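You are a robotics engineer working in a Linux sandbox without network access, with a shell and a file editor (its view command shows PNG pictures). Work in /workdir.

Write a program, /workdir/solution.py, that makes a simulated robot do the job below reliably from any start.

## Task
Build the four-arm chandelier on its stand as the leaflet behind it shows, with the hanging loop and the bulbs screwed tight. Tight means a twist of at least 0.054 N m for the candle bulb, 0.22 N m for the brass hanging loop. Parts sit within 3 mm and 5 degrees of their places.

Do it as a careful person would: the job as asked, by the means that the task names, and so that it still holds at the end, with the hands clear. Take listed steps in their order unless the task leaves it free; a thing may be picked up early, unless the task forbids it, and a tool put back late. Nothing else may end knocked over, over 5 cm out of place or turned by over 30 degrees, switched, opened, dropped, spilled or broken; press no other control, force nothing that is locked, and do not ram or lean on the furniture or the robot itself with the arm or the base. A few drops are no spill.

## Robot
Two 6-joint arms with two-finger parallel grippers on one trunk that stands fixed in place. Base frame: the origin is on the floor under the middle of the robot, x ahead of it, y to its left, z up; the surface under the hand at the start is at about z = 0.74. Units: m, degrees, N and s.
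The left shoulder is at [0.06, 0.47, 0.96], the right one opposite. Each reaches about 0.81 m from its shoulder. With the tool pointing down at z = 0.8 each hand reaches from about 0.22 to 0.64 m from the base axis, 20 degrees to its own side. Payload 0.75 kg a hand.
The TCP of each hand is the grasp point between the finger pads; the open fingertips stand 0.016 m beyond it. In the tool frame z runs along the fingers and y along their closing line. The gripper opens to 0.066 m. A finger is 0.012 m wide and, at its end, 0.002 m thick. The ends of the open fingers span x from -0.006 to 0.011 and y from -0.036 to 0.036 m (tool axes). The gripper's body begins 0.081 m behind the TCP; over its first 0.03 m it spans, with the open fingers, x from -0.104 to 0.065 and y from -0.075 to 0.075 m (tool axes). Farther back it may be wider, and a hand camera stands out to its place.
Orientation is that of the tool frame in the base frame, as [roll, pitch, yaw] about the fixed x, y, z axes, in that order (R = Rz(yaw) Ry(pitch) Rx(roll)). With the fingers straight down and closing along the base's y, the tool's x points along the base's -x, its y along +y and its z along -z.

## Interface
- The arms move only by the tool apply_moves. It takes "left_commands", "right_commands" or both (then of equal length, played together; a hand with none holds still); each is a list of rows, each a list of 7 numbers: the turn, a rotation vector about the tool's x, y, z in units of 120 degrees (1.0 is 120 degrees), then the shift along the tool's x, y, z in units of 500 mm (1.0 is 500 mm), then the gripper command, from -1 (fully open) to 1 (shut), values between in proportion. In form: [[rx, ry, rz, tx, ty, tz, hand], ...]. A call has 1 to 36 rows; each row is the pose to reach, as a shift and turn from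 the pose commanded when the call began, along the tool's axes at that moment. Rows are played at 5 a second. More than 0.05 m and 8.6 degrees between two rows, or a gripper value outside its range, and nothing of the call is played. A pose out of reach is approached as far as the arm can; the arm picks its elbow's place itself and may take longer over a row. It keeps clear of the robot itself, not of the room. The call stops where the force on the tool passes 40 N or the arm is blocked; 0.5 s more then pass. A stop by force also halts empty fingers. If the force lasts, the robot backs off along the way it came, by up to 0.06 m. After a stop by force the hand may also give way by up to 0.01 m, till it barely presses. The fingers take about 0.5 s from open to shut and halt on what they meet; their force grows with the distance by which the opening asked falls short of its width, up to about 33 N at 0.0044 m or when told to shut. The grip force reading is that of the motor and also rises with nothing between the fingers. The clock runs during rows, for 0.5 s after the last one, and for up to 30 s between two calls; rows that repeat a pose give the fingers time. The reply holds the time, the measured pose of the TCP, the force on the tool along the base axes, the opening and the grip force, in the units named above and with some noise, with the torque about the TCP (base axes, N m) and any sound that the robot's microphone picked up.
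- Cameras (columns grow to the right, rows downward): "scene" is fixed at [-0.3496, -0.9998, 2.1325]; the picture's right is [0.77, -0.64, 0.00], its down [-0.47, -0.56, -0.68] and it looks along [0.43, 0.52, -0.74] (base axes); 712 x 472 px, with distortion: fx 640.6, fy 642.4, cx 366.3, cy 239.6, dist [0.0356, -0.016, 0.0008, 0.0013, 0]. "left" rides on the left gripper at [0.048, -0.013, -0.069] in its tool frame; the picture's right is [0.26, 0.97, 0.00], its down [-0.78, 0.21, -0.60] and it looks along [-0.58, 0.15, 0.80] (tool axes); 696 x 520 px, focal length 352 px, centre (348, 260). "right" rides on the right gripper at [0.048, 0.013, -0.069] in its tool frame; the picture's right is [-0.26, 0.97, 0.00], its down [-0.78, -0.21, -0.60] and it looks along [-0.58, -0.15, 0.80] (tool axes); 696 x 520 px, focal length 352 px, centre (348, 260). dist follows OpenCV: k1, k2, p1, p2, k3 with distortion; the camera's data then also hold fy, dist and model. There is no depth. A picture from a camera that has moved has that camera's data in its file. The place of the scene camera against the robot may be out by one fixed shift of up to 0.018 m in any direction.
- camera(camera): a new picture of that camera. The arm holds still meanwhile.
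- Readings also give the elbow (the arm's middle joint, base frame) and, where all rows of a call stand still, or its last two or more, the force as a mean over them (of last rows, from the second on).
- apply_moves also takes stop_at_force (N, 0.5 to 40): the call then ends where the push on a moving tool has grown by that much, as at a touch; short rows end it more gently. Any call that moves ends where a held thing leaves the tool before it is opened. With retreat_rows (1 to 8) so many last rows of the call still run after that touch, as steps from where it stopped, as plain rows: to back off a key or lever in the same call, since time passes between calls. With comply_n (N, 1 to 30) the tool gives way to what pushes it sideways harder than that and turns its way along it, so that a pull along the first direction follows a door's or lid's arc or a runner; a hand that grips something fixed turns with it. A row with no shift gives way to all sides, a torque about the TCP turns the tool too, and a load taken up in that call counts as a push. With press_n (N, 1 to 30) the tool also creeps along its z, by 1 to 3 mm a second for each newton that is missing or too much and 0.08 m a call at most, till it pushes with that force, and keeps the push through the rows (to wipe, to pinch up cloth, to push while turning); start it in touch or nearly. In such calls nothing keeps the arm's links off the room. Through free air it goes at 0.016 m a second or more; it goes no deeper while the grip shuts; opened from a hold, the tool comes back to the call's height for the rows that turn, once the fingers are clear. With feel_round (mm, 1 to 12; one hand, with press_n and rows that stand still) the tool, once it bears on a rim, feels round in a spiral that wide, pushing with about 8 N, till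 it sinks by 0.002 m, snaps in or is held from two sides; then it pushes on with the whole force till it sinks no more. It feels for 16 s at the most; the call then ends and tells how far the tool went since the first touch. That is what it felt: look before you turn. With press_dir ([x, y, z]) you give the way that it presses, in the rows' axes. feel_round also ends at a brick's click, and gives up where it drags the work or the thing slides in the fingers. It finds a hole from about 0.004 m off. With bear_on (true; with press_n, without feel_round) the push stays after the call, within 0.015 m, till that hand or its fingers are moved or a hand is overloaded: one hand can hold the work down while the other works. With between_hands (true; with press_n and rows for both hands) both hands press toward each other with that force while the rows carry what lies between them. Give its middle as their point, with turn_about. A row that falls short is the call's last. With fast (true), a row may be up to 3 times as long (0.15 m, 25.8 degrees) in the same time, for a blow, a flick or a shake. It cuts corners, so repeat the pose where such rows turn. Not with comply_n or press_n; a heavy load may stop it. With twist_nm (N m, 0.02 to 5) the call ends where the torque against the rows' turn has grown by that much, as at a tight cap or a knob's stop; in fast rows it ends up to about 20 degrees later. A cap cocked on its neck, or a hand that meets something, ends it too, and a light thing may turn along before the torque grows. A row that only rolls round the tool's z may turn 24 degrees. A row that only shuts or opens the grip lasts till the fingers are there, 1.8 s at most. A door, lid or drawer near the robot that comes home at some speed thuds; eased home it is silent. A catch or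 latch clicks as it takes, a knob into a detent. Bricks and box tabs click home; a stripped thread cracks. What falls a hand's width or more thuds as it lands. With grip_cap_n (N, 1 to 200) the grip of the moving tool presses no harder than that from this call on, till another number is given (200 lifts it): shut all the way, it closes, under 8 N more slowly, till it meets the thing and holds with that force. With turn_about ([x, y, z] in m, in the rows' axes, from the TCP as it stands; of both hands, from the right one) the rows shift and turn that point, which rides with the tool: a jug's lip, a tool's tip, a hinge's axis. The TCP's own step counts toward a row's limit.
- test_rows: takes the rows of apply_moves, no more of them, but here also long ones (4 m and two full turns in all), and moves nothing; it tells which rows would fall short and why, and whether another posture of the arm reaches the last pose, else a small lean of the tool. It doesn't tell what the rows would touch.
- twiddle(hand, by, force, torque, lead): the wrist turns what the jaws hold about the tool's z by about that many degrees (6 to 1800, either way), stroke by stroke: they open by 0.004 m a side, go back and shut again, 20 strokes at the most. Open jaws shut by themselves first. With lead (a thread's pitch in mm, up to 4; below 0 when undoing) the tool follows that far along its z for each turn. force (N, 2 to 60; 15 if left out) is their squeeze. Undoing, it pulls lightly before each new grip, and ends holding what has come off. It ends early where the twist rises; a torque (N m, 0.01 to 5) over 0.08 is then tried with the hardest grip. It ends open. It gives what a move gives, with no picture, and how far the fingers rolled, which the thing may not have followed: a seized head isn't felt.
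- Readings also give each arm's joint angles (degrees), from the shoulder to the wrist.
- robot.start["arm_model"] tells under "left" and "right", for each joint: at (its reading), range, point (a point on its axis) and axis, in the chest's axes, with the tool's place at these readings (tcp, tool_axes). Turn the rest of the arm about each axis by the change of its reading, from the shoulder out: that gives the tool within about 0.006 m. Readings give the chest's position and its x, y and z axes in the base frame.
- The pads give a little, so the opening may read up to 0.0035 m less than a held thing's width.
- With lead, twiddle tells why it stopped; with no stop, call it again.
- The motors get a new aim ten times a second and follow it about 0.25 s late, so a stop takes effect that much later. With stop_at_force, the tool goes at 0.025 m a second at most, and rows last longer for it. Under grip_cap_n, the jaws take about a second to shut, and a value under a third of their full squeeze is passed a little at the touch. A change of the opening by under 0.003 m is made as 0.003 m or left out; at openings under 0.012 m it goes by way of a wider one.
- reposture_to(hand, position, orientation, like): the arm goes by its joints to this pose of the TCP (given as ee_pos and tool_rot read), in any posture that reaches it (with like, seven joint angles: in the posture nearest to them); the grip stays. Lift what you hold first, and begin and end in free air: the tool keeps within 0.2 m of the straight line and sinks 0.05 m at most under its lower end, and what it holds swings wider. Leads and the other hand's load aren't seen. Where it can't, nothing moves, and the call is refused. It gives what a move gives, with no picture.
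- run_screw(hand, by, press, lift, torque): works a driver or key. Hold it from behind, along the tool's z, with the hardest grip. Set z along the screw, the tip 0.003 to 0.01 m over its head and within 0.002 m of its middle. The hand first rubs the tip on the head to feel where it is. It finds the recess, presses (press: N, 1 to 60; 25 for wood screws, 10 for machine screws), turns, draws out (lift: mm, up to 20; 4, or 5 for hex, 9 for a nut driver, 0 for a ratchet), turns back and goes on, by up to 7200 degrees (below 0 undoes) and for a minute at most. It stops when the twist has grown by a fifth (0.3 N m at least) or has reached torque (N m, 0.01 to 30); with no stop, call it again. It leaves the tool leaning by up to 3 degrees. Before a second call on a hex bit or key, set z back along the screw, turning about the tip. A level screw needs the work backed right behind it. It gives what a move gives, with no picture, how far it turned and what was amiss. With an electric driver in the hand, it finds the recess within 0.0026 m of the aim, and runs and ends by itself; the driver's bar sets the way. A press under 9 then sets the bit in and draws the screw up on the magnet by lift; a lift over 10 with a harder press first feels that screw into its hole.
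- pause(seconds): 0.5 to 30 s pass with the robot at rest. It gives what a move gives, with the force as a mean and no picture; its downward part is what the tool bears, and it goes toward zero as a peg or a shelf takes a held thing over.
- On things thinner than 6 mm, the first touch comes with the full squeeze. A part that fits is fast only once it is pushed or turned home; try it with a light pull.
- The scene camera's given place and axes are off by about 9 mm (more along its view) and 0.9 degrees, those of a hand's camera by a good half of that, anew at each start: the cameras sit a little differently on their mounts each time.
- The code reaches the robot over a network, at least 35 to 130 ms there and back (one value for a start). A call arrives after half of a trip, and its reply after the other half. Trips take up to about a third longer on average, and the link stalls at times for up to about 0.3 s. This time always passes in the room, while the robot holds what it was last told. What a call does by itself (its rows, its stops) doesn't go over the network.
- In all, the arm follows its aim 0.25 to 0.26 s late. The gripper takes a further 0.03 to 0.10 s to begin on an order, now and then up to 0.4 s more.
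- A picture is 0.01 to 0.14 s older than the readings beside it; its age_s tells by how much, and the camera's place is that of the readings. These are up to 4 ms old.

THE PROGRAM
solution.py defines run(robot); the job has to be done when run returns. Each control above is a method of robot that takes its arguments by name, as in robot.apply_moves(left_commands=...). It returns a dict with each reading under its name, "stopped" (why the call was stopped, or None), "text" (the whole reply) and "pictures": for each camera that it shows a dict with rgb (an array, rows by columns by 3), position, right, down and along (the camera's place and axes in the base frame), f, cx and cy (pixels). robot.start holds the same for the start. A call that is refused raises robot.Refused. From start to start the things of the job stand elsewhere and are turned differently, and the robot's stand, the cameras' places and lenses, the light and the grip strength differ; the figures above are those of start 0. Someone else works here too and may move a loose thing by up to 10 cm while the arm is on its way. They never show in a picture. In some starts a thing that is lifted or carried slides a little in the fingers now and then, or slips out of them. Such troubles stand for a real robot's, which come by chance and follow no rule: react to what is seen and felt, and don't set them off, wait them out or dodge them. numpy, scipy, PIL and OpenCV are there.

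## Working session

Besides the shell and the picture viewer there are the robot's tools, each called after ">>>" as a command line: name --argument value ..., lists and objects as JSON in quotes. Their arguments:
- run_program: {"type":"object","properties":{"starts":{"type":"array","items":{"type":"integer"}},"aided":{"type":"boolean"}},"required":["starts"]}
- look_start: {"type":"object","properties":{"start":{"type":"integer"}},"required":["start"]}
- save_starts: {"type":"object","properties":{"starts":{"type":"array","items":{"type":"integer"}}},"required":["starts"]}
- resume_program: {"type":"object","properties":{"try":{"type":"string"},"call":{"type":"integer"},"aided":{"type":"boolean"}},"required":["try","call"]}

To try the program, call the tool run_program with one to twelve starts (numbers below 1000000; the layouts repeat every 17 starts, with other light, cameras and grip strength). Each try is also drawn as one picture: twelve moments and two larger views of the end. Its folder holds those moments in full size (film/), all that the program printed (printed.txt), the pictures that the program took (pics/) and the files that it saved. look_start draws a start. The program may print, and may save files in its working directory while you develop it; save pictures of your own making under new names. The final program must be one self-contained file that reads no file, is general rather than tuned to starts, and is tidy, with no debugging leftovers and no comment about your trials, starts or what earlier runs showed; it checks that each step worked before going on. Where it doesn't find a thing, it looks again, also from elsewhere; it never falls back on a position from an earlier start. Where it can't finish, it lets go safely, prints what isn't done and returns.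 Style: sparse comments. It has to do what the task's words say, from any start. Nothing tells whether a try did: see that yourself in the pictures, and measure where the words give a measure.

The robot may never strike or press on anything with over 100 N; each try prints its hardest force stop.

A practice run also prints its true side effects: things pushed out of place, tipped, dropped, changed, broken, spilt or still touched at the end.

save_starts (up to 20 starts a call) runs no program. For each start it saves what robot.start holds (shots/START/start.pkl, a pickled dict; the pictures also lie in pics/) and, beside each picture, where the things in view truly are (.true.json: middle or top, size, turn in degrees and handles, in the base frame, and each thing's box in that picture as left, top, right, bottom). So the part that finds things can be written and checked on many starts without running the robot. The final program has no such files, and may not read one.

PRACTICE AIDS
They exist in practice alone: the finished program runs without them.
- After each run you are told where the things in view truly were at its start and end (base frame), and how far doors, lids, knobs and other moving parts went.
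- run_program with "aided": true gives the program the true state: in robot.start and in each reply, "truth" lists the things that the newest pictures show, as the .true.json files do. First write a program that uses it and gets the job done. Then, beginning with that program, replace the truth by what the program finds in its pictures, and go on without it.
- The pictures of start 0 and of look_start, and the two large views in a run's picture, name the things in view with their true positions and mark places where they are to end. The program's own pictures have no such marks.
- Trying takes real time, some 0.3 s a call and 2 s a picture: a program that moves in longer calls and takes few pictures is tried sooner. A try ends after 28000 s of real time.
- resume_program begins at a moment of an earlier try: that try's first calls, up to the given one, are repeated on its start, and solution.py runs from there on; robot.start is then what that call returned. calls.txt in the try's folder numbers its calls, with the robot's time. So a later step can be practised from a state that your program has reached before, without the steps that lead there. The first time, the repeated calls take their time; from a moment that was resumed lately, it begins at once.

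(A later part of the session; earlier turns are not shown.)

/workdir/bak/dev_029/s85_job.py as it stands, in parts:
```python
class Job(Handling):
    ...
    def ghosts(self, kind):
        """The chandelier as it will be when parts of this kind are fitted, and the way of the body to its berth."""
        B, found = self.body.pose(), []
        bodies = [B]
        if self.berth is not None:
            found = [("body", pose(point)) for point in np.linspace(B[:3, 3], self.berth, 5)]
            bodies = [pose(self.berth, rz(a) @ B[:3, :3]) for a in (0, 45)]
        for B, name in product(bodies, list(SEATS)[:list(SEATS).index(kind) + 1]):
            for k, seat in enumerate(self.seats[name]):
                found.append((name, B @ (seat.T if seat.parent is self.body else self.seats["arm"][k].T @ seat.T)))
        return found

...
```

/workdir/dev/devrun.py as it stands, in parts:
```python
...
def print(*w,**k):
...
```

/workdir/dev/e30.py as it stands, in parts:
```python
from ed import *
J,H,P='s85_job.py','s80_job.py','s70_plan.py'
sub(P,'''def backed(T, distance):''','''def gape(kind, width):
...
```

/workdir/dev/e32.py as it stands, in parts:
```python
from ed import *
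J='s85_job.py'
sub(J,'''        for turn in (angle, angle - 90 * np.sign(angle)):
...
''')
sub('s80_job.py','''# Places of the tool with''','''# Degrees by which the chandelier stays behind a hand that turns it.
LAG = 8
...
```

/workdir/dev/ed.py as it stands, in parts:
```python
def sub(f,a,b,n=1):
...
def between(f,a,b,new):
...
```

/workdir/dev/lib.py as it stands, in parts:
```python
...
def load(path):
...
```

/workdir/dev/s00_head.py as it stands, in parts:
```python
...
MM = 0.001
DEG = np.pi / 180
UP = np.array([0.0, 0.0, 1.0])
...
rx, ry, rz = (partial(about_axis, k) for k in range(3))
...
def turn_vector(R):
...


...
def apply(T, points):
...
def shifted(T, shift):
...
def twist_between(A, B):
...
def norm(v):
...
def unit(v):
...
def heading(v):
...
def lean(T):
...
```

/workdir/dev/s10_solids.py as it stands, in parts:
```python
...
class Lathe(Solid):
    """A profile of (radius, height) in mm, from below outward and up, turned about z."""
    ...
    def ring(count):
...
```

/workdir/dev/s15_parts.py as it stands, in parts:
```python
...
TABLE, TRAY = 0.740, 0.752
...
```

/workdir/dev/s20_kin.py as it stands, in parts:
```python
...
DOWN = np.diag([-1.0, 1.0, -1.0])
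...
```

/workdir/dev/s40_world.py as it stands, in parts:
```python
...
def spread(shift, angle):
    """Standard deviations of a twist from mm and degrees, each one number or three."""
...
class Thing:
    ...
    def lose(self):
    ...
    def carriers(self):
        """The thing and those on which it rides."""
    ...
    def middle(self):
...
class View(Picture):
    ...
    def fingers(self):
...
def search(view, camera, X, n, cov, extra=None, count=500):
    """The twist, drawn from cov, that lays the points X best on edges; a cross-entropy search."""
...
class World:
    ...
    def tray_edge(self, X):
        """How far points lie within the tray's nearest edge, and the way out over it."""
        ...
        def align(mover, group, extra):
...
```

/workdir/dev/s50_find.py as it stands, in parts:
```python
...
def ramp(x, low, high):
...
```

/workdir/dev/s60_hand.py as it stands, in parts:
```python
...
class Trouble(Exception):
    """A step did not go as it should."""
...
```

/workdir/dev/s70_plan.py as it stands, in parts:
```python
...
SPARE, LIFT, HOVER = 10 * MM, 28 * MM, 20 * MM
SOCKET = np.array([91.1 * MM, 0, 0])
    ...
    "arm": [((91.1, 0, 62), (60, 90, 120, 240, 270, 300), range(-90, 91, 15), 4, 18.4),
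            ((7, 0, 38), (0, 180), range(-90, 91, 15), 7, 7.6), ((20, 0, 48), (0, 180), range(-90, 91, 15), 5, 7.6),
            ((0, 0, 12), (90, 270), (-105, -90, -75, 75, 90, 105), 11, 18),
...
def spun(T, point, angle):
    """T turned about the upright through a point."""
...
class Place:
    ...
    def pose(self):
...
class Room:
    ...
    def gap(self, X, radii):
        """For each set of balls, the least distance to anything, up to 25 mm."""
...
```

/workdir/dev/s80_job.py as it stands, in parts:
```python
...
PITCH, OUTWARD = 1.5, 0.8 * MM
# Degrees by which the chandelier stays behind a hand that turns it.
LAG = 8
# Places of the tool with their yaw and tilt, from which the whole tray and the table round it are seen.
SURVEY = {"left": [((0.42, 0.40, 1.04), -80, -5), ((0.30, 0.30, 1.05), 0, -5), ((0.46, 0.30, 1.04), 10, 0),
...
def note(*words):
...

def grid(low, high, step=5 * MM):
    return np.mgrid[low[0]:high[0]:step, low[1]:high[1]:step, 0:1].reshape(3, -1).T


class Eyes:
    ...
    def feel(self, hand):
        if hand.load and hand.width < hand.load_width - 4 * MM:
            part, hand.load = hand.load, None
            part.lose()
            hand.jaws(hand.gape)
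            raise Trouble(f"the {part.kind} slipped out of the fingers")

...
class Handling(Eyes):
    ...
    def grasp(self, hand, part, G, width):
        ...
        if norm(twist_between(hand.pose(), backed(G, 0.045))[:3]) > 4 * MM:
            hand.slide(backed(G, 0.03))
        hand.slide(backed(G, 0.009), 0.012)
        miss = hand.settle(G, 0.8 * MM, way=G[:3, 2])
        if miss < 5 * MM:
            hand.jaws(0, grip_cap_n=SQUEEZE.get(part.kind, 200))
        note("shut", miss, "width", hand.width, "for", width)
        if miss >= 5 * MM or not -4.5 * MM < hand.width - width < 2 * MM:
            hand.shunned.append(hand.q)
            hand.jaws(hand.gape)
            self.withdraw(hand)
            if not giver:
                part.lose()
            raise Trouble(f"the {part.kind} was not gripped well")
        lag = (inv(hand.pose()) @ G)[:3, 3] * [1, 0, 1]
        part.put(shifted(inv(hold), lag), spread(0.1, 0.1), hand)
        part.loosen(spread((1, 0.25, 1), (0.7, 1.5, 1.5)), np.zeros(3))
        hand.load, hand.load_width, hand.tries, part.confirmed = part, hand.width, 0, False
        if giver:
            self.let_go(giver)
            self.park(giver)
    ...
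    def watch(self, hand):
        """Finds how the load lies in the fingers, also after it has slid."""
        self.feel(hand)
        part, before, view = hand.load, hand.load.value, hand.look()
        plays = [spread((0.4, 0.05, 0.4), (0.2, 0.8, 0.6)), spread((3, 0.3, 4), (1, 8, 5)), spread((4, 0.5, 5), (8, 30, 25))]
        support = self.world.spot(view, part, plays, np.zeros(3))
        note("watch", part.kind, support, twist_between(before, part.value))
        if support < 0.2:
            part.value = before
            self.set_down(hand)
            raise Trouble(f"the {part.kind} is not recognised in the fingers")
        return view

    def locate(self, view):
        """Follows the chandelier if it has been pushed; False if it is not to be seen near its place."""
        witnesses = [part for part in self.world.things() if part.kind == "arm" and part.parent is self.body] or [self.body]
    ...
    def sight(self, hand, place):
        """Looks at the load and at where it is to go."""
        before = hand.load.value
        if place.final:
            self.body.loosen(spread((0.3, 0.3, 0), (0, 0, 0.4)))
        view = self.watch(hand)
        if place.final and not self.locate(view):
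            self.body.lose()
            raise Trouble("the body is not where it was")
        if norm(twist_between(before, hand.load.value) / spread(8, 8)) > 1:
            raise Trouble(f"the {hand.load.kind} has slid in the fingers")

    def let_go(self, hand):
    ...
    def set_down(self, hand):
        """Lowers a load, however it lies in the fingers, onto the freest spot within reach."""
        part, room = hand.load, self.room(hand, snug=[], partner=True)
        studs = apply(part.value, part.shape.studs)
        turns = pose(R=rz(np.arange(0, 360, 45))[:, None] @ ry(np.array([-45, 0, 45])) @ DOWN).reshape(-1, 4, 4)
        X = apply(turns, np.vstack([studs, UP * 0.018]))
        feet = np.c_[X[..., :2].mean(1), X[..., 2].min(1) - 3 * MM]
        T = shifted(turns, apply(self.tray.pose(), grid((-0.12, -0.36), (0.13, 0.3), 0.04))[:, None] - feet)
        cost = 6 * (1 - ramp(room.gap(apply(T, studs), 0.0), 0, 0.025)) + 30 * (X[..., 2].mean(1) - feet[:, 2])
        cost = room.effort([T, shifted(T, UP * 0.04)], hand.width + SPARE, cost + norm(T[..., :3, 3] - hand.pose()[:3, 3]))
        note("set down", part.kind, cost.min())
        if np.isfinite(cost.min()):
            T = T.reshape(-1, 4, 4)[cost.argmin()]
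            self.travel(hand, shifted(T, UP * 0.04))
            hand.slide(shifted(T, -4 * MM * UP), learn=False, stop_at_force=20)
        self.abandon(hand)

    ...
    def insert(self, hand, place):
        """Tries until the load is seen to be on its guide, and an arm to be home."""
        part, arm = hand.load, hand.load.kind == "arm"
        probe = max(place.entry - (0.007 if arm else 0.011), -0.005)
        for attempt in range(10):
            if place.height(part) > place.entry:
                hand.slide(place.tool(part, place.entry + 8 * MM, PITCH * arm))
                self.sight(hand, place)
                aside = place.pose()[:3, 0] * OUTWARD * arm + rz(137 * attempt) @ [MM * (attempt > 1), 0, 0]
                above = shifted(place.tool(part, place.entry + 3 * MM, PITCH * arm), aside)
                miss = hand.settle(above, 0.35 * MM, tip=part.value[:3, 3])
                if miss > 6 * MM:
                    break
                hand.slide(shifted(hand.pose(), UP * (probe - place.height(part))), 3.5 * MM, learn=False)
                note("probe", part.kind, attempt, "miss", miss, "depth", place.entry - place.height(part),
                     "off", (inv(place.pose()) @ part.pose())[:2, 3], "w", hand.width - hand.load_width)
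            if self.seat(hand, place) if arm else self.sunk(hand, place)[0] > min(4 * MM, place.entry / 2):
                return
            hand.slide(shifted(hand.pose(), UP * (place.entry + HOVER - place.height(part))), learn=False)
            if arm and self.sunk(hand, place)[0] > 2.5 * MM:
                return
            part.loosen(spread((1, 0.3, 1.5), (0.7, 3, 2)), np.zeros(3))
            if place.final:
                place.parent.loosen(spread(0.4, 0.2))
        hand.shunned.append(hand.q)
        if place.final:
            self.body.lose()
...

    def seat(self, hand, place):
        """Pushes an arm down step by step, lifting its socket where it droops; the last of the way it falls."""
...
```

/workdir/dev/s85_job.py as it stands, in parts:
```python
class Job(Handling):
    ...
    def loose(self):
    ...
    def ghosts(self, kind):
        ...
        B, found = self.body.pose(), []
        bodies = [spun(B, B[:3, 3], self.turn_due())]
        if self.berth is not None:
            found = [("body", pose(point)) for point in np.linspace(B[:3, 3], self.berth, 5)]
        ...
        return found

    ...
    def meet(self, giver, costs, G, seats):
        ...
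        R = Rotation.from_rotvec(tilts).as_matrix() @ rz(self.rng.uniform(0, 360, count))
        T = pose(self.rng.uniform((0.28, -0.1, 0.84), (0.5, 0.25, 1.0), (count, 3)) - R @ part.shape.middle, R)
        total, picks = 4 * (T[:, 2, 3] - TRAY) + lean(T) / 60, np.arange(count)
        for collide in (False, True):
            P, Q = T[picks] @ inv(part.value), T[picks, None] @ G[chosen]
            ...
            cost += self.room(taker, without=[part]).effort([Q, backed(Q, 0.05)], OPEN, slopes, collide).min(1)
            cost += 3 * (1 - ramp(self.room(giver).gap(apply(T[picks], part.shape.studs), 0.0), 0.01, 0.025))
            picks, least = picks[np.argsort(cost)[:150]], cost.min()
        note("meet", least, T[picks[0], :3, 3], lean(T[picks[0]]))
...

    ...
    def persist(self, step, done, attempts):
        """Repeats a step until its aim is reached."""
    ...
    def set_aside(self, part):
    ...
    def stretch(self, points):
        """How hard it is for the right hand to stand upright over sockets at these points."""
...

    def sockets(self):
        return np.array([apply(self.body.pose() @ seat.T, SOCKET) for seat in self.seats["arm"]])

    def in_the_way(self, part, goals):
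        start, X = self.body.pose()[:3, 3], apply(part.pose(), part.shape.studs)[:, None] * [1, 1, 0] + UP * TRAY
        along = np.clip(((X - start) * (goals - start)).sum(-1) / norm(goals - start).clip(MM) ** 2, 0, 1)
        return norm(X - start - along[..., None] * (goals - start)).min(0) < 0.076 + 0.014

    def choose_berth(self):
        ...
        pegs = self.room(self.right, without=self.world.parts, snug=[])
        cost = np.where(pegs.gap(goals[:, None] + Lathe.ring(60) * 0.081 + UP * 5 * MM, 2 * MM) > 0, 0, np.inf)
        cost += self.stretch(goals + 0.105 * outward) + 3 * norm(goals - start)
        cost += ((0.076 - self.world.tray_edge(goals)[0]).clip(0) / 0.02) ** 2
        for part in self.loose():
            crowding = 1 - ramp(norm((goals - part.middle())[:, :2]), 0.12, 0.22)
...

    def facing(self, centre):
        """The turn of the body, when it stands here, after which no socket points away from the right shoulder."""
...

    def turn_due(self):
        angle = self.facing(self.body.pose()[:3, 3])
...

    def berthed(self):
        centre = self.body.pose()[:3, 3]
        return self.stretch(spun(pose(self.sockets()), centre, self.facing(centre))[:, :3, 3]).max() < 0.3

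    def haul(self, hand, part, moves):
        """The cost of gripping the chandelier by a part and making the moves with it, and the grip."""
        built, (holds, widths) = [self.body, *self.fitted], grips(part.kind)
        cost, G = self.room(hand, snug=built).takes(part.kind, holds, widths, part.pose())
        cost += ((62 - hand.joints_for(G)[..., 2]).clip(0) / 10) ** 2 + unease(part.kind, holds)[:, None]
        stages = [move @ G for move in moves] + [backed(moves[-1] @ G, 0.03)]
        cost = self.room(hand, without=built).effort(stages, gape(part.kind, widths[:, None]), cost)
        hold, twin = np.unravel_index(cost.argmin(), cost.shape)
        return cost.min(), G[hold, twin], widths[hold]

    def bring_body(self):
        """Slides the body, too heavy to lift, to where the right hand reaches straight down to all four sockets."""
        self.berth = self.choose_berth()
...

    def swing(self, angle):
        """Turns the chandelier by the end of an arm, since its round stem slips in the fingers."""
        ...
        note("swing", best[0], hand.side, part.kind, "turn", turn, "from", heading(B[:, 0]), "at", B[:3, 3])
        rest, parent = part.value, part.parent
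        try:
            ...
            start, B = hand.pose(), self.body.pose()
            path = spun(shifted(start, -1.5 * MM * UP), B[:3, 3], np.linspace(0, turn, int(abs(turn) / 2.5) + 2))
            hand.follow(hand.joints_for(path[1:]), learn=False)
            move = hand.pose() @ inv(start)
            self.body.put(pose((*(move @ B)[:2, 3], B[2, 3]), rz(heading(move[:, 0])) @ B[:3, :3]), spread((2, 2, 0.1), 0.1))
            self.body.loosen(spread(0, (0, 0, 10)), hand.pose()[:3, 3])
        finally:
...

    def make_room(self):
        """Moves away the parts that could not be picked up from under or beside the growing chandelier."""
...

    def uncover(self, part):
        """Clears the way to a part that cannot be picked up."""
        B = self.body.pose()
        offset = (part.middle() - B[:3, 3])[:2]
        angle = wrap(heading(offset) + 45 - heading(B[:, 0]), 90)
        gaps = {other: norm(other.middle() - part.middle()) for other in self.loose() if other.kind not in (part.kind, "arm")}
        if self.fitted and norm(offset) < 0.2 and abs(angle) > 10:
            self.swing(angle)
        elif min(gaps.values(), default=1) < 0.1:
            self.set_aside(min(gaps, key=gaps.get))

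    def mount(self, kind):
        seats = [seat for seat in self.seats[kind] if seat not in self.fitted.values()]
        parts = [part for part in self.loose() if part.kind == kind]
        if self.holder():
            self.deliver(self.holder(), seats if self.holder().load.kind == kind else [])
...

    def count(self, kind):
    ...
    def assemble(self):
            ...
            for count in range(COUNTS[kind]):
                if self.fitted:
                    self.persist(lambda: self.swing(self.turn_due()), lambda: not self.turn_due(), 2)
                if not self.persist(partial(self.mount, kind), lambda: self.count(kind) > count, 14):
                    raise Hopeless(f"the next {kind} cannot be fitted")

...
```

```bash
cd /workdir; cat > tmp/st.py <<'E'
import re,glob,collections,numpy as np
C=collections.defaultdict(collections.Counter)
for f in sorted(glob.glob('runs/029_start*/log.txt')+glob.glob('runs/03*_start*/log.txt')):
    last=None;sw=None
    for l in open(f):
        m=re.match(r'\[\s*(\d+) #(\d+)\] (.*)',l)
        if not m: continue
        t=m.group(3)
        p=re.match(r'probe (\w+) (\d+)',t)
        if p: last=(p.group(1),int(p.group(2)))
        if t.startswith('down') and last: C[last[0]][last[1]]+=1;last=None
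        if 'does not go on' in t: C[last[0]]['fail']+=1;last=None
        if t.startswith('swing'): sw=t.split();sw=(sw[2],sw[3],float(sw[5]),float(sw[7]),np.array(re.search(r'\[(.*)\]',t).group(1).split(),float));n=m.group(2)
        if t.startswith('swung') and sw:
            c=np.array(re.search(r'\[(.*)\]',t).group(1).split(),float);y=float(t.split()[-1]);d=(y-sw[3]+180)%360-180
            print(f[5:-8],n,sw[:2],'asked %.0f got %.0f shift %.0f'%(sw[2],d,np.linalg.norm(c-sw[4])*1000));sw=None
for k,v in C.items(): print(k,sorted(v.items(),key=lambda e:str(e[0])))
E
python tmp/st.py; cat dev/fake.py | head -90; cat tmp/all.sh
```

```text
"""kinematic fake: planner test"""
exec(open('/workdir/dev/lib.py').read())
import traceback
def fm(w):
    if isinstance(w,np.ndarray): return str((w/U6).round(1) if w.shape==(6,) else w.round(3))
    return f'{w:.3f}' if isinstance(w,float) else str(w)
def friction(q): return np.zeros(6),np.zeros(6)
def _look(h): J.looks+=1
Hand.look=_look
class Fake:
    class Refused(Exception): pass
    def __init__(s):
        s.T={'left':upright('left',np.array([.34,.08,1.0])),'right':upright('right',np.array([.32,-.27,1.1]))};s.w={'left':OPEN,'right':OPEN};s.t=0;s.n=0;s.start=s.reply();s.grip={'left':0,'right':0};s.turned=0;s.mingap=1
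    def reply(s,stopped=None,tw=0):
        r={'stopped':stopped,'text':'','t':s.t}
        for k,T in s.T.items():
            r[k+'_ee_pos']=T[:3,3];r[k+'_tool_rot']=Rotation.from_matrix(T[:3,:3]).as_euler('xyz',degrees=True);r[k+'_width']=s.w[k];r[k+'_wrist_torque']=-T[:3,2]*tw
        return r
    def reposture_to(s,hand,position,orientation,like): s.t+=.8;return s.reply()
    def apply_moves(s,**kw):
        side='left' if 'left_commands' in kw else 'right';rows=np.array(kw[side+'_commands']);T0=s.T[side];s.t+=len(rows)*.2+.6;s.n+=1
        for r in rows:
            s.T[side]=T0@pose(r[3:6]*.5,turn(r[:3]*120*DEG));q=inverse(side,s.T[side])
            if norm(forward(side,q)[:3,3]-s.T[side][:3,3])>1e-4 or (q<JOINTS[0]-6).any() or (q>JOINTS[1]+5).any(): print('   !! range',side,q.round(1))
        s.w[side]=max((1-rows[-1,6])/2*OPEN,s.grip[side]-.0015)
        if 'twist_nm' in kw:
            s.turned+=len(rows)*(20 if len(rows)<18 else 10)
            if s.turned>900: s.turned=0;s.tw=True
        tw=.5*getattr(s,'tw',0)
        if rows[-1,6]<.9: s.tw=False
        return s.reply(tw=tw)
class FakeJob(Job):
    def __init__(s,robot,L):
        super().__init__(robot);s.L=L;s.robot=robot;s.looks=0
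        for h in s.hands: h.command=robot.T[h.side]
        s.world.spot=lambda *a,**k:1.;s.world.absorb=lambda *a:None
    def survey(s,jitter=0):
        if s.tray.known: return
        s.tray.put(s.L['tray'],spread(1,1));s.world.leaflet=s.L['leaflet']
        for k,T in s.L['parts']:
            if k=='pan' and lean(T)>150 and not os.environ.get('FLIP'): T=pose((*T[:2,3],TRAY))
            if k=='arm' and os.environ.get('TIP') and abs((inv(s.L['tray'])@T)[1,3]-.36)+min(abs((inv(s.L['tray'])@T)[0,3]-x*MM) for x in COLUMNS)>.012:
                R=rz(heading(T[:,0]))@rests('arm')[int(os.environ['TIP'])];T=pose(T[:3,3]+[0,-.1,0],R);X=apply(T,SHAPES[k].hull);T[2,3]+=(s.world.ground(X)-X[:,2]).max();print('tipped',T[:3,3],T[:3,0],T[:3,2])
            t=next(p for p in s.world.parts if p.kind==k and not p.known);Finder.stand(s,t,T)
        for t in s.world.parts:
            if not t.known: t.put(pose((.33,.02,TRAY)),spread(1,1))
        s.robot.t+=45
    def seek(s,kinds,n):
        for p in s.world.parts:
            if not p.known:
                p.known=True;s.robot.t+=9
                if p is s.body: p.value=p.value@pose(R=rz(heading(p.value[:3,3]-SHOULDER['right'])+float(os.environ.get('YAW',45))+s.rng.normal()*12))
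    def locate(s,view): return True
    def identify(s,*a): pass
    def grasp(s,hand,part,G,width):
        s.robot.grip[hand.side]=width;super().grasp(hand,part,G,width)
    def put(s,hand,place,twin,drop):
        if not place.final: note('   SPOT',hand.load.kind,place.pose()[:3,3]);s.relays+=1
        P=place.pose()@twin@inv(hand.load.value);note('   put slope',round(float(lean(P@pose(R=DOWN)))),hand.load.kind,hand.side,'drop',drop,'q',hand.joints_for(P).round().tolist())
        return super().put(hand,place,twin,drop)
    def travel(s,hand,T):
        if not hand.partner.load and T is not s.home[hand]: s.park(hand.partner)
        room=s.room(hand,partner=True);p=room.route(hand.joints_for(T))
        if p is None: note('   NO ROUTE');return super().travel(hand,T)
        g=room.gap(*hand.balls(np.vstack([hand.q,p]),max(hand.width,hand.asked),hand.load))
        if g.min()<.003: note('   tight route',g[0],g.min(),g[-1])
        if len(p)>30: note('   long route',len(p))
        if not hand.exact: hand.anchor()
        hand.follow(p)
    relays=0
    def fetch(s,parts,seats,hands=None):
        ok=super().fetch(parts,seats,hands)
        if not ok and os.environ.get('WHY'):
            for part in parts:
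                holds,widths=grips(part.kind);print('WHY',part.kind,part.middle().round(3),'axis',part.pose()[:3,2].round(2),'x',part.pose()[:3,0].round(2))
                for hand in s.hands:
                    room=s.room(hand,snug=[part]);T=levelled(part.kind,part.pose())
                    a=room.takes(part.kind,holds,widths,T,False)[0].min(1);b=room.takes(part.kind,holds,widths,T)[0].min(1)
                    c=s.room(hand,without=s.world.parts,snug=[]).takes(part.kind,holds,widths,T)[0].min(1)
                    print(' ',hand.side,'ik',{k:round(float(v),1) for k,v in enumerate(a) if np.isfinite(v)},'\n   bare',{k:round(float(v),1) for k,v in enumerate(c) if np.isfinite(v)},'\n   all',{k:round(float(v),1) for k,v in enumerate(b) if np.isfinite(v)})
                    if hand is s.right or part.kind=='arm':
                        a=room.takes(part.kind,holds,widths,T,False)[0];c=s.room(hand,without=s.world.parts,snug=[]).takes(part.kind,holds,widths,T)[0]
                        for o in s.world.parts:
                            d=s.room(hand,without=[x for x in s.world.parts if x is not o],snug=[part]).takes(part.kind,holds,widths,T)[0]
                            if np.isfinite(d).sum()<np.isfinite(c).sum(): print('   blocker',o.kind,o.middle().round(3),np.isfinite(c).sum(),'->',np.isfinite(d).sum())
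                    if seats and hand is s.right: print('   direct',{k:round(float(v),1) for k,v in enumerate(s.direct(hand,part,holds,widths,seats)[0]) if np.isfinite(v)})
            raise RuntimeError
        return ok
def note(*w):
    if w[0] in QUIET: return
export OMP_NUM_THREADS=1 OPENBLAS_NUM_THREADS=1
python dev/fake.py 0 1 2 3 4 5 > tmp/o1.txt 2>&1 &
python dev/fake.py 6 7 9 13 14 15 > tmp/o2.txt 2>&1; wait
cat tmp/o1.txt tmp/o2.txt | grep -E "SUMMARY|Trying|!!|tight route|Error|File|swing|Not done|NO ROUTE|WHY|blocker" | cut -c1-150 | uniq | head -${1:-70}Traceback (most recent call last):
  File "/workdir/tmp/st.py", line 12, in <module>
    if 'does not go on' in t: C[last[0]]['fail']+=1;last=None
                                ~~~~^^^
TypeError: 'NoneType' object is not subscriptable
```

```bash
cd /workdir; sed -i "s/if 'does not go on' in t:/if 'does not go on' in t and last:/" tmp/st.py; python tmp/st.py; sed -n 90,130p dev/fake.py; cat dev/s00_head.py | sed -n 1,86p
```

```text
030_start118 583 ('right', 'pan') asked 43 got 14 shift 1
030_start118 602 ('right', 'pan') asked 43 got 27 shift 25
030_start118 643 ('right', 'pan') asked -19 got -8 shift 8
031_start110 179 ('right', 'arm') asked 20 got 11 shift 7
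031_start111 189 ('right', 'arm') asked 17 got 8 shift 4
033_start204 844 ('right', 'sleeve') asked 41 got 28 shift 26
033_start208 186 ('right', 'arm') asked 42 got 27 shift 17
033_start210 121 ('right', 'arm') asked 44 got 27 shift 23
033_start210 545 ('right', 'pan') asked 32 got 19 shift 18
033_start210 569 ('right', 'pan') asked 21 got 11 shift 10
033_start213 204 ('right', 'arm') asked -21 got -12 shift 8
033_start214 125 ('right', 'arm') asked -34 got -20 shift 13
033_start215 162 ('right', 'arm') asked -27 got -17 shift 13
033_start216 159 ('right', 'arm') asked 33 got 21 shift 18
033_start216 306 ('right', 'arm') asked -35 got -22 shift 19
033_start217 113 ('right', 'arm') asked -27 got -16 shift 14
033_start217 593 ('right', 'pan') asked -42 got -26 shift 24
033_start217 630 ('right', 'sleeve') asked 31 got 19 shift 16
arm [(0, 103), (1, 14), (2, 1)]
plate [(0, 20), (2, 1)]
baluster [(0, 20), (2, 1)]
bead [(0, 14), (1, 5)]
loop [(0, 19), ('fail', 2)]
pan [(0, 75)]
sleeve [(0, 63), (1, 1), (2, 1), (3, 2), (7, 1)]
bulb [(0, 64), (1, 1)]
    if w[0] in QUIET: return
    print(f'[{R.t:4.0f} {time.process_time()-t0:5.1f}]',*map(fm,w))
QUIET=('     settle','sunk','room','watch','shut','grasp','probe','down','rests','stroke','  step')
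for n in sys.argv[1:]:
    print('=== layout',n);t0=time.process_time()
    R=Fake();J=FakeJob(R,pickle.load(open(f'/workdir/tmp/lay{n}.pkl','rb')))
    if os.environ.get('ARMS'): SEATS_=dict(SEATS);J.assemble=lambda:[J.persist(partial(J.mount,'arm'),lambda:J.count('arm')>c,10) for c in range(4)]
    try: J.prepare();J.assemble()
    except Exception: traceback.print_exc(file=sys.stdout)
    J.finish();print('SUMMARY',n,'fitted',len(J.fitted),'sim',round(R.t),'calls',R.n,'looks',J.looks,'relays',J.relays,'cpu',round(time.process_time()-t0))
"""Assembles the four-arm chandelier with two arms and their hand cameras."""
import weakref
from contextlib import suppress
from functools import cached_property, lru_cache, partial, reduce
from itertools import islice, product, zip_longest

import cv2
import numpy as np
from scipy import ndimage
from scipy.interpolate import CubicSpline
from scipy.optimize import minimize
from scipy.spatial import ConvexHull, cKDTree
from scipy.spatial.transform import Rotation

DEBUG = False
MM = 0.001
DEG = np.pi / 180
UP = np.array([0.0, 0.0, 1.0])


# ---------------------------------------------------------------- poses

def about_axis(k, degrees):
    R, i, j = np.zeros(np.shape(degrees) + (3, 3)), (k + 1) % 3, (k + 2) % 3
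    c, s = np.cos(np.multiply(degrees, DEG)), np.sin(np.multiply(degrees, DEG))
    R[..., k, k], R[..., i, i], R[..., j, j], R[..., j, i], R[..., i, j] = 1, c, c, s, -s
    return R


rx, ry, rz = (partial(about_axis, k) for k in range(3))


def turn(vector):
    return cv2.Rodrigues(np.asarray(vector, float))[0]


def turn_vector(R):
    return Rotation.from_matrix(R).as_rotvec()


def pose(p=(0, 0, 0), R=np.eye(3)):
    T = np.zeros(np.broadcast_shapes(np.shape(p)[:-1], R.shape[:-2]) + (4, 4))
    T[..., :3, :3], T[..., :3, 3], T[..., 3, 3] = R, p, 1
    return T


def inv(T):
    return np.linalg.inv(T)


def apply(T, points):
    return points @ T[..., :3, :3].swapaxes(-1, -2) + (T[:3, 3] if T.ndim == 2 else T[..., None, :3, 3])


def nudged(T, twist):
    """T shifted by twist[:3] and turned about its own origin by twist[3:]."""
    return pose(T[..., :3, 3] + twist[:3], turn(twist[3:]) @ T[..., :3, :3])


def shifted(T, shift):
    return pose(T[..., :3, 3] + shift, T[..., :3, :3])


def twist_between(A, B):
    return np.r_[B[:3, 3] - A[:3, 3], turn_vector(B[:3, :3] @ A[:3, :3].T)]


def norm(v):
    return np.sqrt((v * v).sum(-1))


def unit(v):
    return v / np.maximum(norm(v), 1e-12)[..., None]


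def heading(v):
    return np.arctan2(v[..., 1], v[..., 0]) / DEG


def wrap(angle, period=360.0):
    return (angle + period / 2) % period - period / 2


def lean(T):
    return np.arccos(np.clip(T[..., 2, 2], -1, 1)) / DEG
```

```bash
cd /workdir; cat dev/ed.py; cat > dev/e34.py <<'E'
from ed import *
f='s85_job.py'
sub(f,'''        bodies = [spun(B, B[:3, 3], self.turn_due())]
''','''        bodies = [B]
''')
between(f,'    def sockets(self):','    def in_the_way(','''    def sockets(self, B):
        return apply(B, np.array([apply(seat.T, SOCKET) for seat in self.seats["arm"]]))

''')
between(f,'    def turn_due(self):','    def haul(','''    def berthed(self):
        B = self.body.pose()
        return self.stretch(self.sockets(spun(B, B[:3, 3], self.facing(B[:3, 3])))).max() < 0.3

    def within_reach(self):
        return self.stretch(self.sockets(self.body.pose())).max() < (0.4 if self.count("arm") < 4 else 1)

    def cover(self, B, part):
        """How much the chandelier at these poses is in the way of picking up a part, from 0 to 1."""
        centre, socket = (norm((X - part.middle())[..., :2]) for X in (B[..., :3, 3], self.sockets(B)))
        return 1 - (ramp(centre, 0.08, 0.18) + ramp(socket.min(-1), 0.02, 0.12)) / 2

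    def overhang(self, centres):
        return ((BASE - self.world.tray_edge(centres)[0]).clip(0) / 0.02) ** 2

''')
sub(f,'''        cost += ((0.076 - self.world.tray_edge(goals)[0]).clip(0) / 0.02) ** 2
''','''        cost += self.overhang(goals)
''')
sub(f,"< 0.076 + 0.014","< BASE + 0.014")
sub(f,"Lathe.ring(60) * 0.081 +","Lathe.ring(60) * (BASE + 5 * MM) +")
between(f,'    def swing(self, angle):','        rest, parent = part.value, part.parent','''    def plan_shove(self, covered):
        """The best way to move the chandelier within reach, or off a covered part: by which hand, part and grip."""
        B, best = self.body.pose(), (np.inf,)
        tops = {arm: part for part in self.fitted for arm in part.carriers() if arm.kind == "arm"}
        options = [(part, partial(trailed, B[:3, 3], unit(arm.pose()[:3, 0] * [1, 1, 0]), angle, pull * MM))
                   for (arm, part), angle, pull in product(tops.items(), range(-45, 46, 9), range(-40, 41, 20))
                   if part.kind != "bulb" and (angle or pull)]
        ends = np.array([moves(1.0) @ B for _, moves in options] + [B])
        cost = self.stretch(self.sockets(ends)).max(1) + self.overhang(ends[:, :3, 3]) + 5 * norm(ends[:, :3, 3] - B[:3, 3])
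        for part in self.loose():
            cost += self.cover(ends, part) * (20 if part is covered else 0.5)
        room = self.room(self.right, without=[self.body, *self.fitted])
        rim = B[:3, 3] + Lathe.ring(60) * (BASE + 4 * MM) + UP * 5 * MM
        studs = np.vstack([apply(part.pose(), part.shape.studs) for part in self.fitted] + [rim])
        radii = np.r_[np.full(len(studs) - len(rim), 5 * MM), np.zeros(len(rim))]
        for k in np.argsort(cost):
            if cost[k] > min(cost[-1] - 0.1, best[0] - 0.4):
                break
            part, moves = options[k]
            gaps = room.gap(apply(moves(np.linspace(0, 1, 9)), studs), radii)
            for hand in self.hands * bool(gaps.min() > min(gaps[0] - MM, 3 * MM)):
                effort, G, width = self.haul(hand, part, moves(np.linspace(0.25, 1.1, 4)))
                best = min(best, (cost[k] + effort / 3, hand, part, G, width, moves), key=lambda entry: entry[0])
        if np.isinf(best[0]):
            raise Trouble("the chandelier cannot be moved")
        note("swing", best[0], best[1].side, best[2].kind, "turn", *best[5].args[2:], "from", heading(B[:, 0]), "at", B[:3, 3], "was", cost[-1], "to", (best[5](1.0) @ B)[:3, 3])
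        return best[1:]

    def shove(self, covered=None):
        """Drags the chandelier by the end of an arm, since its round stem turns in the fingers."""
        hand, part, G, width, moves = self.plan_shove(covered)
''')
sub(f,'''            path = spun(shifted(start, -1.5 * MM * UP), B[:3, 3], np.linspace(0, turn, int(abs(turn) / 2.5) + 2))
''','''            length = norm((moves(1.0) @ start - start)[:3, 3])
            path = moves(np.linspace(0, 1 + SLACK / length, int(length / 0.004) + 3)) @ shifted(start, -1.5 * MM * UP)
''')
sub(f,"spread((2, 2, 0.1), 0.1))","spread((3, 3, 0.1), 0.1))")
sub(f,'''    def make_room(self):''','''    def align(self):
        if self.fitted and not self.within_reach():
            self.persist(self.shove, self.within_reach, 2)
            self.make_room()

    def make_room(self):''')
between(f,'''        B = self.body.pose()
        offset = (part.middle()''','    def mount(','''        gaps = {other: norm(other.middle() - part.middle()) for other in self.loose() if other.kind not in (part.kind, "arm")}
        crowded = min(gaps.values(), default=1) < 0.1
        if self.fitted and self.cover(self.body.pose(), part) > (self.rng.uniform(0.05, 0.5) if crowded else 0.05):
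            self.shove(part)
            self.set_aside(part)
            self.align()
        elif crowded:
            self.set_aside(min(gaps, key=gaps.get))

''')
sub(f,'''                if self.fitted:
                    self.persist(lambda: self.swing(self.turn_due()), lambda: not self.turn_due(), 2)
''','''                self.align()
''')
sub(f,'''            cost += 3 * (1 - ramp(self.room(giver).gap(apply(T[picks], part.shape.studs), 0.0), 0.01, 0.025))
''','''            X = apply(T[picks], part.shape.studs)
            for weight, points in ((3, X), (0.5, X * [1, 1, 0] + UP * (TRAY + 0.025))):
                cost += weight * (1 - ramp(self.room(giver).gap(points, 0.0), 0.01, 0.025))
''')
sub(f,'''        total, picks = 4 * (T[:, 2, 3] - TRAY) + lean(T) / 60, np.arange(count)
''','''        total, picks = 4 * (T[:, 2, 3] - TRAY) + lean(T) / 60 + self.brink(T, part), np.arange(count)
''')
sub(f,"uniform((0.28, -0.1, 0.84), (0.5, 0.25, 1.0)","uniform((0.32, -0.1, 0.84), (0.52, 0.25, 1.0)")
f='s80_job.py'
sub(f,'''# Degrees by which the chandelier stays behind a hand that turns it.
LAG = 8
''','''# The radius of the stand, how far behind its middle it turns when dragged by an arm, and the play of that arm.
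BASE, TRAIL, SLACK = 76 * MM, 49 * MM, 5 * MM
''')
sub(f,'''def grid(low''','''def trailed(centre, outward, angle, pull, shares):
    """Stages of the motion with which the chandelier follows the end of an arm."""
    return spun(pose(np.multiply.outer(shares, outward * pull)), centre - TRAIL * outward, angle * shares)


def grid(low''')
sub(f,"hand.width < hand.load_width - 4 * MM:","hand.width < max(hand.load_width - 4 * MM, hand.load_width / 2):")
sub(f,'''            raise Trouble(f"the {part.kind} is not recognised in the fingers")
''','''            raise Trouble(f"the {part.kind} is not recognised in the fingers")
        if part.kind == "arm" and hand.load_width < 0.01 and norm(twist_between(before, part.value)[3:]) > 10 * DEG:
            self.set_down(hand)
            raise Trouble("the arm swings in the fingers")
''')
sub(f,'''            raise Trouble(f"the {hand.load.kind} has slid in the fingers")
''','''            self.distrust(hand)
            raise Trouble(f"the {hand.load.kind} has slid in the fingers")

    def distrust(self, hand):
        """Has a load put down and gripped anew, unless it is one that does not stand by itself."""
        if hand.load.kind not in ("arm", "bulb"):
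            hand.tries = max(hand.tries, 4)

    def brink(self, T, part):
        """How likely a part that falls from these poses is to leave the tray."""
        return 2 * (1 - ramp(self.world.tray_edge(apply(T, part.shape.middle[None])[..., 0, :])[0], 0, 0.11))
''')
sub(f,'''        turns = pose(R=rz(np.arange(0, 360, 45))[:, None] @ ry(np.array([-45, 0, 45])) @ DOWN).reshape(-1, 4, 4)
''','''        now = hand.pose()
        tilts = np.concatenate([ry(np.array([-45, 0, 45])) @ DOWN, now[None, :3, :3]])
        turns = pose(R=rz(np.arange(0, 360, 45))[:, None] @ tilts).reshape(-1, 4, 4)
''')
sub(f,'''        cost = 6 * (1 - ramp(room.gap(apply(T, studs), 0.0), 0, 0.025)) + 30 * (X[..., 2].mean(1) - feet[:, 2])
        cost = room.effort([T, shifted(T, UP * 0.04)], hand.width + SPARE, cost + norm(T[..., :3, 3] - hand.pose()[:3, 3]))
''','''        cost = 6 * (1 - ramp(room.gap(apply(T, studs), 0.0), 0, 0.025)) + 30 * (X[..., 2].mean(1) - feet[:, 2])
        cost += norm(turn_vector(turns[:, :3, :3] @ now[:3, :3].T)) + 3 * norm(T[..., :3, 3] - now[:3, 3])
        cost = room.effort([T, shifted(T, UP * 0.04)], hand.width + SPARE, cost + self.brink(T @ part.value, part))
''')
sub(f,"        for attempt in range(10):\n            if place.height","        for attempt in range(10 if part.kind in (\"arm\", \"bulb\") else 6):\n            if place.height")
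sub(f,'''        hand.shunned.append(hand.q)
        if place.final:
            self.body.lose()
''','''        hand.shunned.append(hand.q)
        self.distrust(hand)
        if place.final:
            self.body.lose()
''')
f='s70_plan.py'
sub(f,"((7, 0, 38), (0, 180), range(-90, 91, 15), 7, 7.6), ((20, 0, 48), (0, 180), range(-90, 91, 15), 5, 7.6)","((7, 0, 38), (0, 180), range(-90, 91, 15), 2, 7.6), ((20, 0, 48), (0, 180), range(-90, 91, 15), 1, 7.6)")
E
cd dev && python e34.py && cd .. && sed -i 's/SUMMARY|Trying/SUMMARY|Trying/' tmp/all.sh && time YAW=0 bash tmp/all.sh
```

```text
def sub(f,a,b,n=1):
    s=open(f).read();assert s.count(a)>=1,(f,a);open(f,'w').write(s.replace(a,b) if n==0 else s.replace(a,b,n))
def between(f,a,b,new):
    s=open(f).read();i=s.index(a);j=s.index(b,i) if b else len(s);open(f,'w').write(s[:i]+new+s[j:])
[ 184   3.6] swing 0.974 right arm turn -36 0.000 from 48.927 at [ 0.353 -0.151  0.752] was 1.710 to [ 0.369 -0.177  0.752]
SUMMARY 0 fitted 20 sim 984 calls 429 looks 160 relays 4 cpu 10
[ 195   4.2] swing 0.840 right arm turn -36 -0.020 from 47.047 at [ 0.364 -0.16   0.752] was 1.788 to [ 0.359 -0.191  0.752]
SUMMARY 1 fitted 20 sim 974 calls 431 looks 163 relays 4 cpu 10
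[ 153   1.7] swing 6.223 right arm turn 45 -0.020 from 34.529 at [ 0.434 -0.227  0.752] was 13.849 to [ 0.434 -0.192  0.752]
Trying again: the chandelier cannot be moved.
[ 231   2.6] swing 3.608 right arm turn 0 -0.020 from 81.350 at [ 0.434 -0.191  0.752] was 5.278 to [ 0.431 -0.211  0.752]
[ 270   3.3]    tight route -0.000 -0.000 0.018
Trying again: no pan can be picked up.
SUMMARY 2 fitted 20 sim 1108 calls 483 looks 184 relays 8 cpu 16
[ 185   4.0] swing 1.065 right arm turn -27 0.000 from 48.523 at [ 0.355 -0.153  0.752] was 1.627 to [ 0.369 -0.172  0.752]
SUMMARY 3 fitted 20 sim 996 calls 437 looks 163 relays 4 cpu 11
[ 205   5.0] swing 0.374 right arm turn 0 -0.020 from 44.745 at [ 0.375 -0.174  0.752] was 1.136 to [ 0.361 -0.188  0.752]
SUMMARY 4 fitted 20 sim 999 calls 444 looks 168 relays 6 cpu 13
[ 208   4.8] swing 0.642 right arm turn 18 0.000 from 48.179 at [ 0.358 -0.154  0.752] was 1.921 to [ 0.35  -0.167  0.752]
SUMMARY 5 fitted 20 sim 989 calls 438 looks 168 relays 6 cpu 12
[ 147   2.2] swing 0.817 right arm turn 18 -0.020 from 49.146 at [ 0.353 -0.149  0.752] was 2.156 to [ 0.363 -0.17   0.752]
SUMMARY 6 fitted 20 sim 958 calls 422 looks 157 relays 4 cpu 10
[ 245   6.5] swing 0.588 right arm turn -27 -0.020 from 48.401 at [ 0.356 -0.154  0.752] was 1.248 to [ 0.35  -0.18   0.752]
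SUMMARY 7 fitted 20 sim 1083 calls 484 looks 184 relays 7 cpu 22
[ 195   3.9] swing 7.352 right arm turn -36 0.000 from 36.299 at [ 0.427 -0.215  0.752] was 14.885 to [ 0.417 -0.186  0.752]
Trying again: the chandelier cannot be moved.
[ 275   4.8] swing 5.165 right arm turn -9 0.020 from -1.423 at [ 0.417 -0.185  0.752] was 6.902 to [ 0.436 -0.196  0.752]
Trying again: the chandelier cannot be moved.
Trying again: the pan cannot be moved out of the way.
[ 346   5.9] swing 4.542 right arm turn -9 0.020 from -11.721 at [ 0.439 -0.198  0.752] was 5.511 to [ 0.424 -0.215  0.752]
Trying again: the pan cannot be moved out of the way.
[ 712  12.0] swing 10.310 right pan turn -27 0.000 from -22.016 at [ 0.422 -0.217  0.752] was 12.388 to [ 0.403 -0.204  0.752]
[ 754  12.9] swing 3.385 right arm turn -45 -0.020 from -50.759 at [ 0.402 -0.203  0.752] was 10.489 to [ 0.436 -0.212  0.752]
Trying again: no pan can be picked up.
SUMMARY 9 fitted 20 sim 1207 calls 531 looks 199 relays 8 cpu 17
[ 168   2.3] swing 0.846 right arm turn 18 0.000 from 46.937 at [ 0.363 -0.163  0.752] was 1.281 to [ 0.35  -0.154  0.752]
SUMMARY 13 fitted 20 sim 957 calls 414 looks 156 relays 3 cpu 9
[ 164   2.2] swing 0.685 right arm turn -27 0.000 from 48.188 at [ 0.357 -0.155  0.752] was 1.405 to [ 0.37  -0.174  0.752]
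SUMMARY 14 fitted 20 sim 969 calls 422 looks 156 relays 3 cpu 13
[ 211   4.7] swing 1.031 right arm turn -36 0.000 from 46.954 at [ 0.365 -0.16   0.752] was 2.043 to [ 0.38  -0.187  0.752]
SUMMARY 15 fitted 20 sim 1024 calls 453 looks 171 relays 6 cpu 14
real	1m28.248s
user	2m37.215s
sys	0m2.119s
```

```bash
cd /workdir; export OMP_NUM_THREADS=1 OPENBLAS_NUM_THREADS=1; cd dev; python - <<'E'
from ed import *
sub('s85_job.py','''"to", (best[5](1.0) @ B)[:3, 3])''','''"to", (best[5](1.0) @ B)[:3, 3], "stretch", self.stretch(self.sockets(best[5](1.0) @ B)).max(), "over", self.overhang((best[5](1.0) @ B)[:3, 3]))''')
E
cd ..; YAW=0 python dev/fake.py 2 9 | grep -E "swing|berth|drag|Trying|put slope.*bulb" | cut -c1-190;  YAW=45 python dev/fake.py 2 9 | grep -E "swing|berth|drag|Trying|put slope.*bulb" | cut -c1-190
```

```text
[  45   0.3] berth [ 0.434 -0.227  0.752] from [ 0.589 -0.067  0.752] cost 4.787
[  68   0.9] drag 1.831 right 45.000 turn -4.368 yaw to be 78.020
[ 153   1.9] swing 6.223 right arm turn 45 -0.020 from 34.529 at [ 0.434 -0.227  0.752] was 13.849 to [ 0.434 -0.192  0.752] stretch 3.560 over 2.151
Trying again: the chandelier cannot be moved.
[ 231   2.8] swing 3.608 right arm turn 0 -0.020 from 81.350 at [ 0.434 -0.191  0.752] was 5.278 to [ 0.431 -0.211  0.752] stretch 0.275 over 2.714
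Trying again: no pan can be picked up.
[ 849  14.7]    put slope 0 bulb right drop 0 q [21.0, 7.0, 104.0, 0.0, 69.0, -120.0]
[ 929  14.9]    put slope 0 bulb right drop 0 q [44.0, 40.0, 52.0, 0.0, 88.0, -112.0]
[ 972  15.2]    put slope 0 bulb right drop 0 q [47.0, 6.0, 105.0, 0.0, 69.0, -124.0]
[1054  16.1]    put slope 15 bulb right drop 0 q [9.0, 37.0, 86.0, -4.0, 43.0, 12.0]
[1071  16.2]    put slope 0 bulb right drop 0 q [26.0, 41.0, 49.0, 0.0, 89.0, -119.0]
[  74   1.7] berth [ 0.427 -0.215  0.752] from [ 0.593 -0.042  0.752] cost 6.296
[ 116   2.8] drag 1.640 right 45.000 turn 33.669 yaw to be 79.791
[ 195   3.7] swing 7.352 right arm turn -36 0.000 from 36.299 at [ 0.427 -0.215  0.752] was 14.885 to [ 0.417 -0.186  0.752] stretch 1.836 over 4.839
Trying again: the chandelier cannot be moved.
[ 275   4.6] swing 5.165 right arm turn -9 0.020 from -1.423 at [ 0.417 -0.185  0.752] was 6.902 to [ 0.436 -0.196  0.752] stretch 2.796 over 1.598
Trying again: the chandelier cannot be moved.
Trying again: the pan cannot be moved out of the way.
Trying again: the pan cannot be moved out of the way.
Trying again: the pan cannot be moved out of the way.
Trying again: the pan cannot be moved out of the way.
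Trying again: the pan cannot be moved out of the way.
Trying again: the pan cannot be moved out of the way.
Trying again: the pan cannot be moved out of the way.
Trying again: the pan cannot be moved out of the way.
Trying again: the pan cannot be moved out of the way.
Trying again: the pan cannot be moved out of the way.
[ 346   5.7] swing 4.542 right arm turn -9 0.020 from -11.721 at [ 0.439 -0.198  0.752] was 5.511 to [ 0.424 -0.215  0.752] stretch 0.503 over 3.524
Trying again: the pan cannot be moved out of the way.
Trying again: the pan cannot be moved out of the way.
Trying again: the pan cannot be moved out of the way.
Trying again: the pan cannot be moved out of the way.
Trying again: the pan cannot be moved out of the way.
[ 712  11.6] swing 10.310 right pan turn -27 0.000 from -22.016 at [ 0.422 -0.217  0.752] was 12.388 to [ 0.403 -0.204  0.752] stretch 1.506 over 8.554
[ 754  12.5] swing 3.385 right arm turn -45 -0.020 from -50.759 at [ 0.402 -0.203  0.752] was 10.489 to [ 0.436 -0.212  0.752] stretch 1.307 over 1.651
[ 789  13.2]    put slope 15 bulb right drop 0 q [-7.0, 33.0, 97.0, 18.0, 54.0, -109.0]
Trying again: no pan can be picked up.
[ 930  14.7]    put slope 0 bulb right drop 0 q [47.0, 7.0, 104.0, 0.0, 69.0, -111.0]
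[1009  15.0]    put slope 0 bulb right drop 0 q [21.0, 9.0, 101.0, 0.0, 70.0, -121.0]
[1061  15.2]    put slope 0 bulb right drop 0 q [44.0, 42.0, 49.0, -0.0, 90.0, -114.0]
[1142  16.0]    put slope 15 bulb right drop 0 q [11.0, 38.0, 84.0, -4.0, 43.0, 12.0]
[1160  16.2]    put slope 0 bulb right drop 0 q [26.0, 44.0, 44.0, -0.0, 92.0, -102.0]
[  45   0.3] berth [ 0.434 -0.227  0.752] from [ 0.589 -0.067  0.752] cost 4.787
[  68   0.9] drag 1.831 right 45.000 turn -4.368 yaw to be 78.020
[ 800  12.1]    put slope 0 bulb right drop 0 q [42.0, 39.0, 53.0, 0.0, 88.0, -112.0]
[ 880  12.4]    put slope 0 bulb right drop 0 q [24.0, 40.0, 51.0, 0.0, 89.0, -115.0]
[ 931  12.6]    put slope 0 bulb right drop 0 q [46.0, 6.0, 106.0, 0.0, 69.0, -124.0]
[1013  12.9]    put slope 15 bulb right drop 0 q [13.0, 12.0, 99.0, 12.0, 79.0, -130.0]
[  74   1.8] berth [ 0.427 -0.215  0.752] from [ 0.593 -0.042  0.752] cost 6.296
[ 116   2.8] drag 1.640 right 45.000 turn 33.669 yaw to be 79.791
Trying again: the other hand cannot take the arm.
[ 801  13.1]    put slope 0 bulb right drop 0 q [44.0, 39.0, 53.0, 0.0, 88.0, -112.0]
[ 880  13.3]    put slope 0 bulb right drop 0 q [26.0, 41.0, 51.0, 0.0, 89.0, -115.0]
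[ 932  13.5]    put slope 0 bulb right drop 0 q [48.0, 6.0, 106.0, 0.0, 69.0, -124.0]
[1014  13.7]    put slope 15 bulb right drop 0 q [15.0, 12.0, 98.0, 12.0, 79.0, -129.0]
```

```bash
cd /workdir; export OMP_NUM_THREADS=1 OPENBLAS_NUM_THREADS=1; sed -n '/^class Thing/,/^class /p' dev/s40_world.py | head -75
```

```text
class Thing:
    """A pose in the frame of its parent: the base (None), a hand or another thing."""
    changed = staticmethod(nudged)

    def __init__(self, belief, kind):
        self.belief, self.kind, self.shape = belief, kind, SHAPES[kind]
        self.ids = belief.join(self, 6)
        self.parent, self.value = None, np.eye(4)
        self.known, self.last, self.confirmed = False, None, False

    def put(self, T, deviations, parent=None):
        self.parent, self.value, self.known = parent, T, True
        self.belief.blur(self.ids, deviations, keep=0)

    def loosen(self, deviations, pivot=None):
        """Allows for a shift and a turn about a point of the parent's frame."""
        A = about(np.zeros(3) if pivot is None else pivot - self.value[:3, 3]) * deviations
        self.belief.cov[np.ix_(self.ids, self.ids)] += A @ A.T

    def lose(self):
        self.last, self.known = self.middle(), False

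    def carriers(self):
        """The thing and those on which it rides."""
        return [self] + (self.parent.carriers() if isinstance(self.parent, Thing) else [])

    def pose(self):
        return self.parent.pose() @ self.value if self.parent else self.value

    def jacobian(self):
        J = self.parent.jacobian().copy() if self.parent else np.zeros((6, Belief.SIZE))
        J[:, self.ids] = about(self.pose()[:3, 3], self.parent.pose()[:3, :3] if self.parent else np.eye(3))
        return J

    def attach(self, parent):
        """Changes the parent and keeps both the pose and what is known about it."""
        T, J = self.pose(), self.jacobian()
        self.parent, self.value = parent, inv(parent.pose()) @ T if parent else T
        new = self.jacobian()
        own = new[:, self.ids].copy()
        new[:, self.ids] = 0
        A = np.eye(Belief.SIZE)
        A[self.ids] = np.linalg.solve(own, J - new)
        self.belief.cov = A @ self.belief.cov @ A.T

    def middle(self):
        return apply(self.pose(), self.shape.middle)


class Limb:
```

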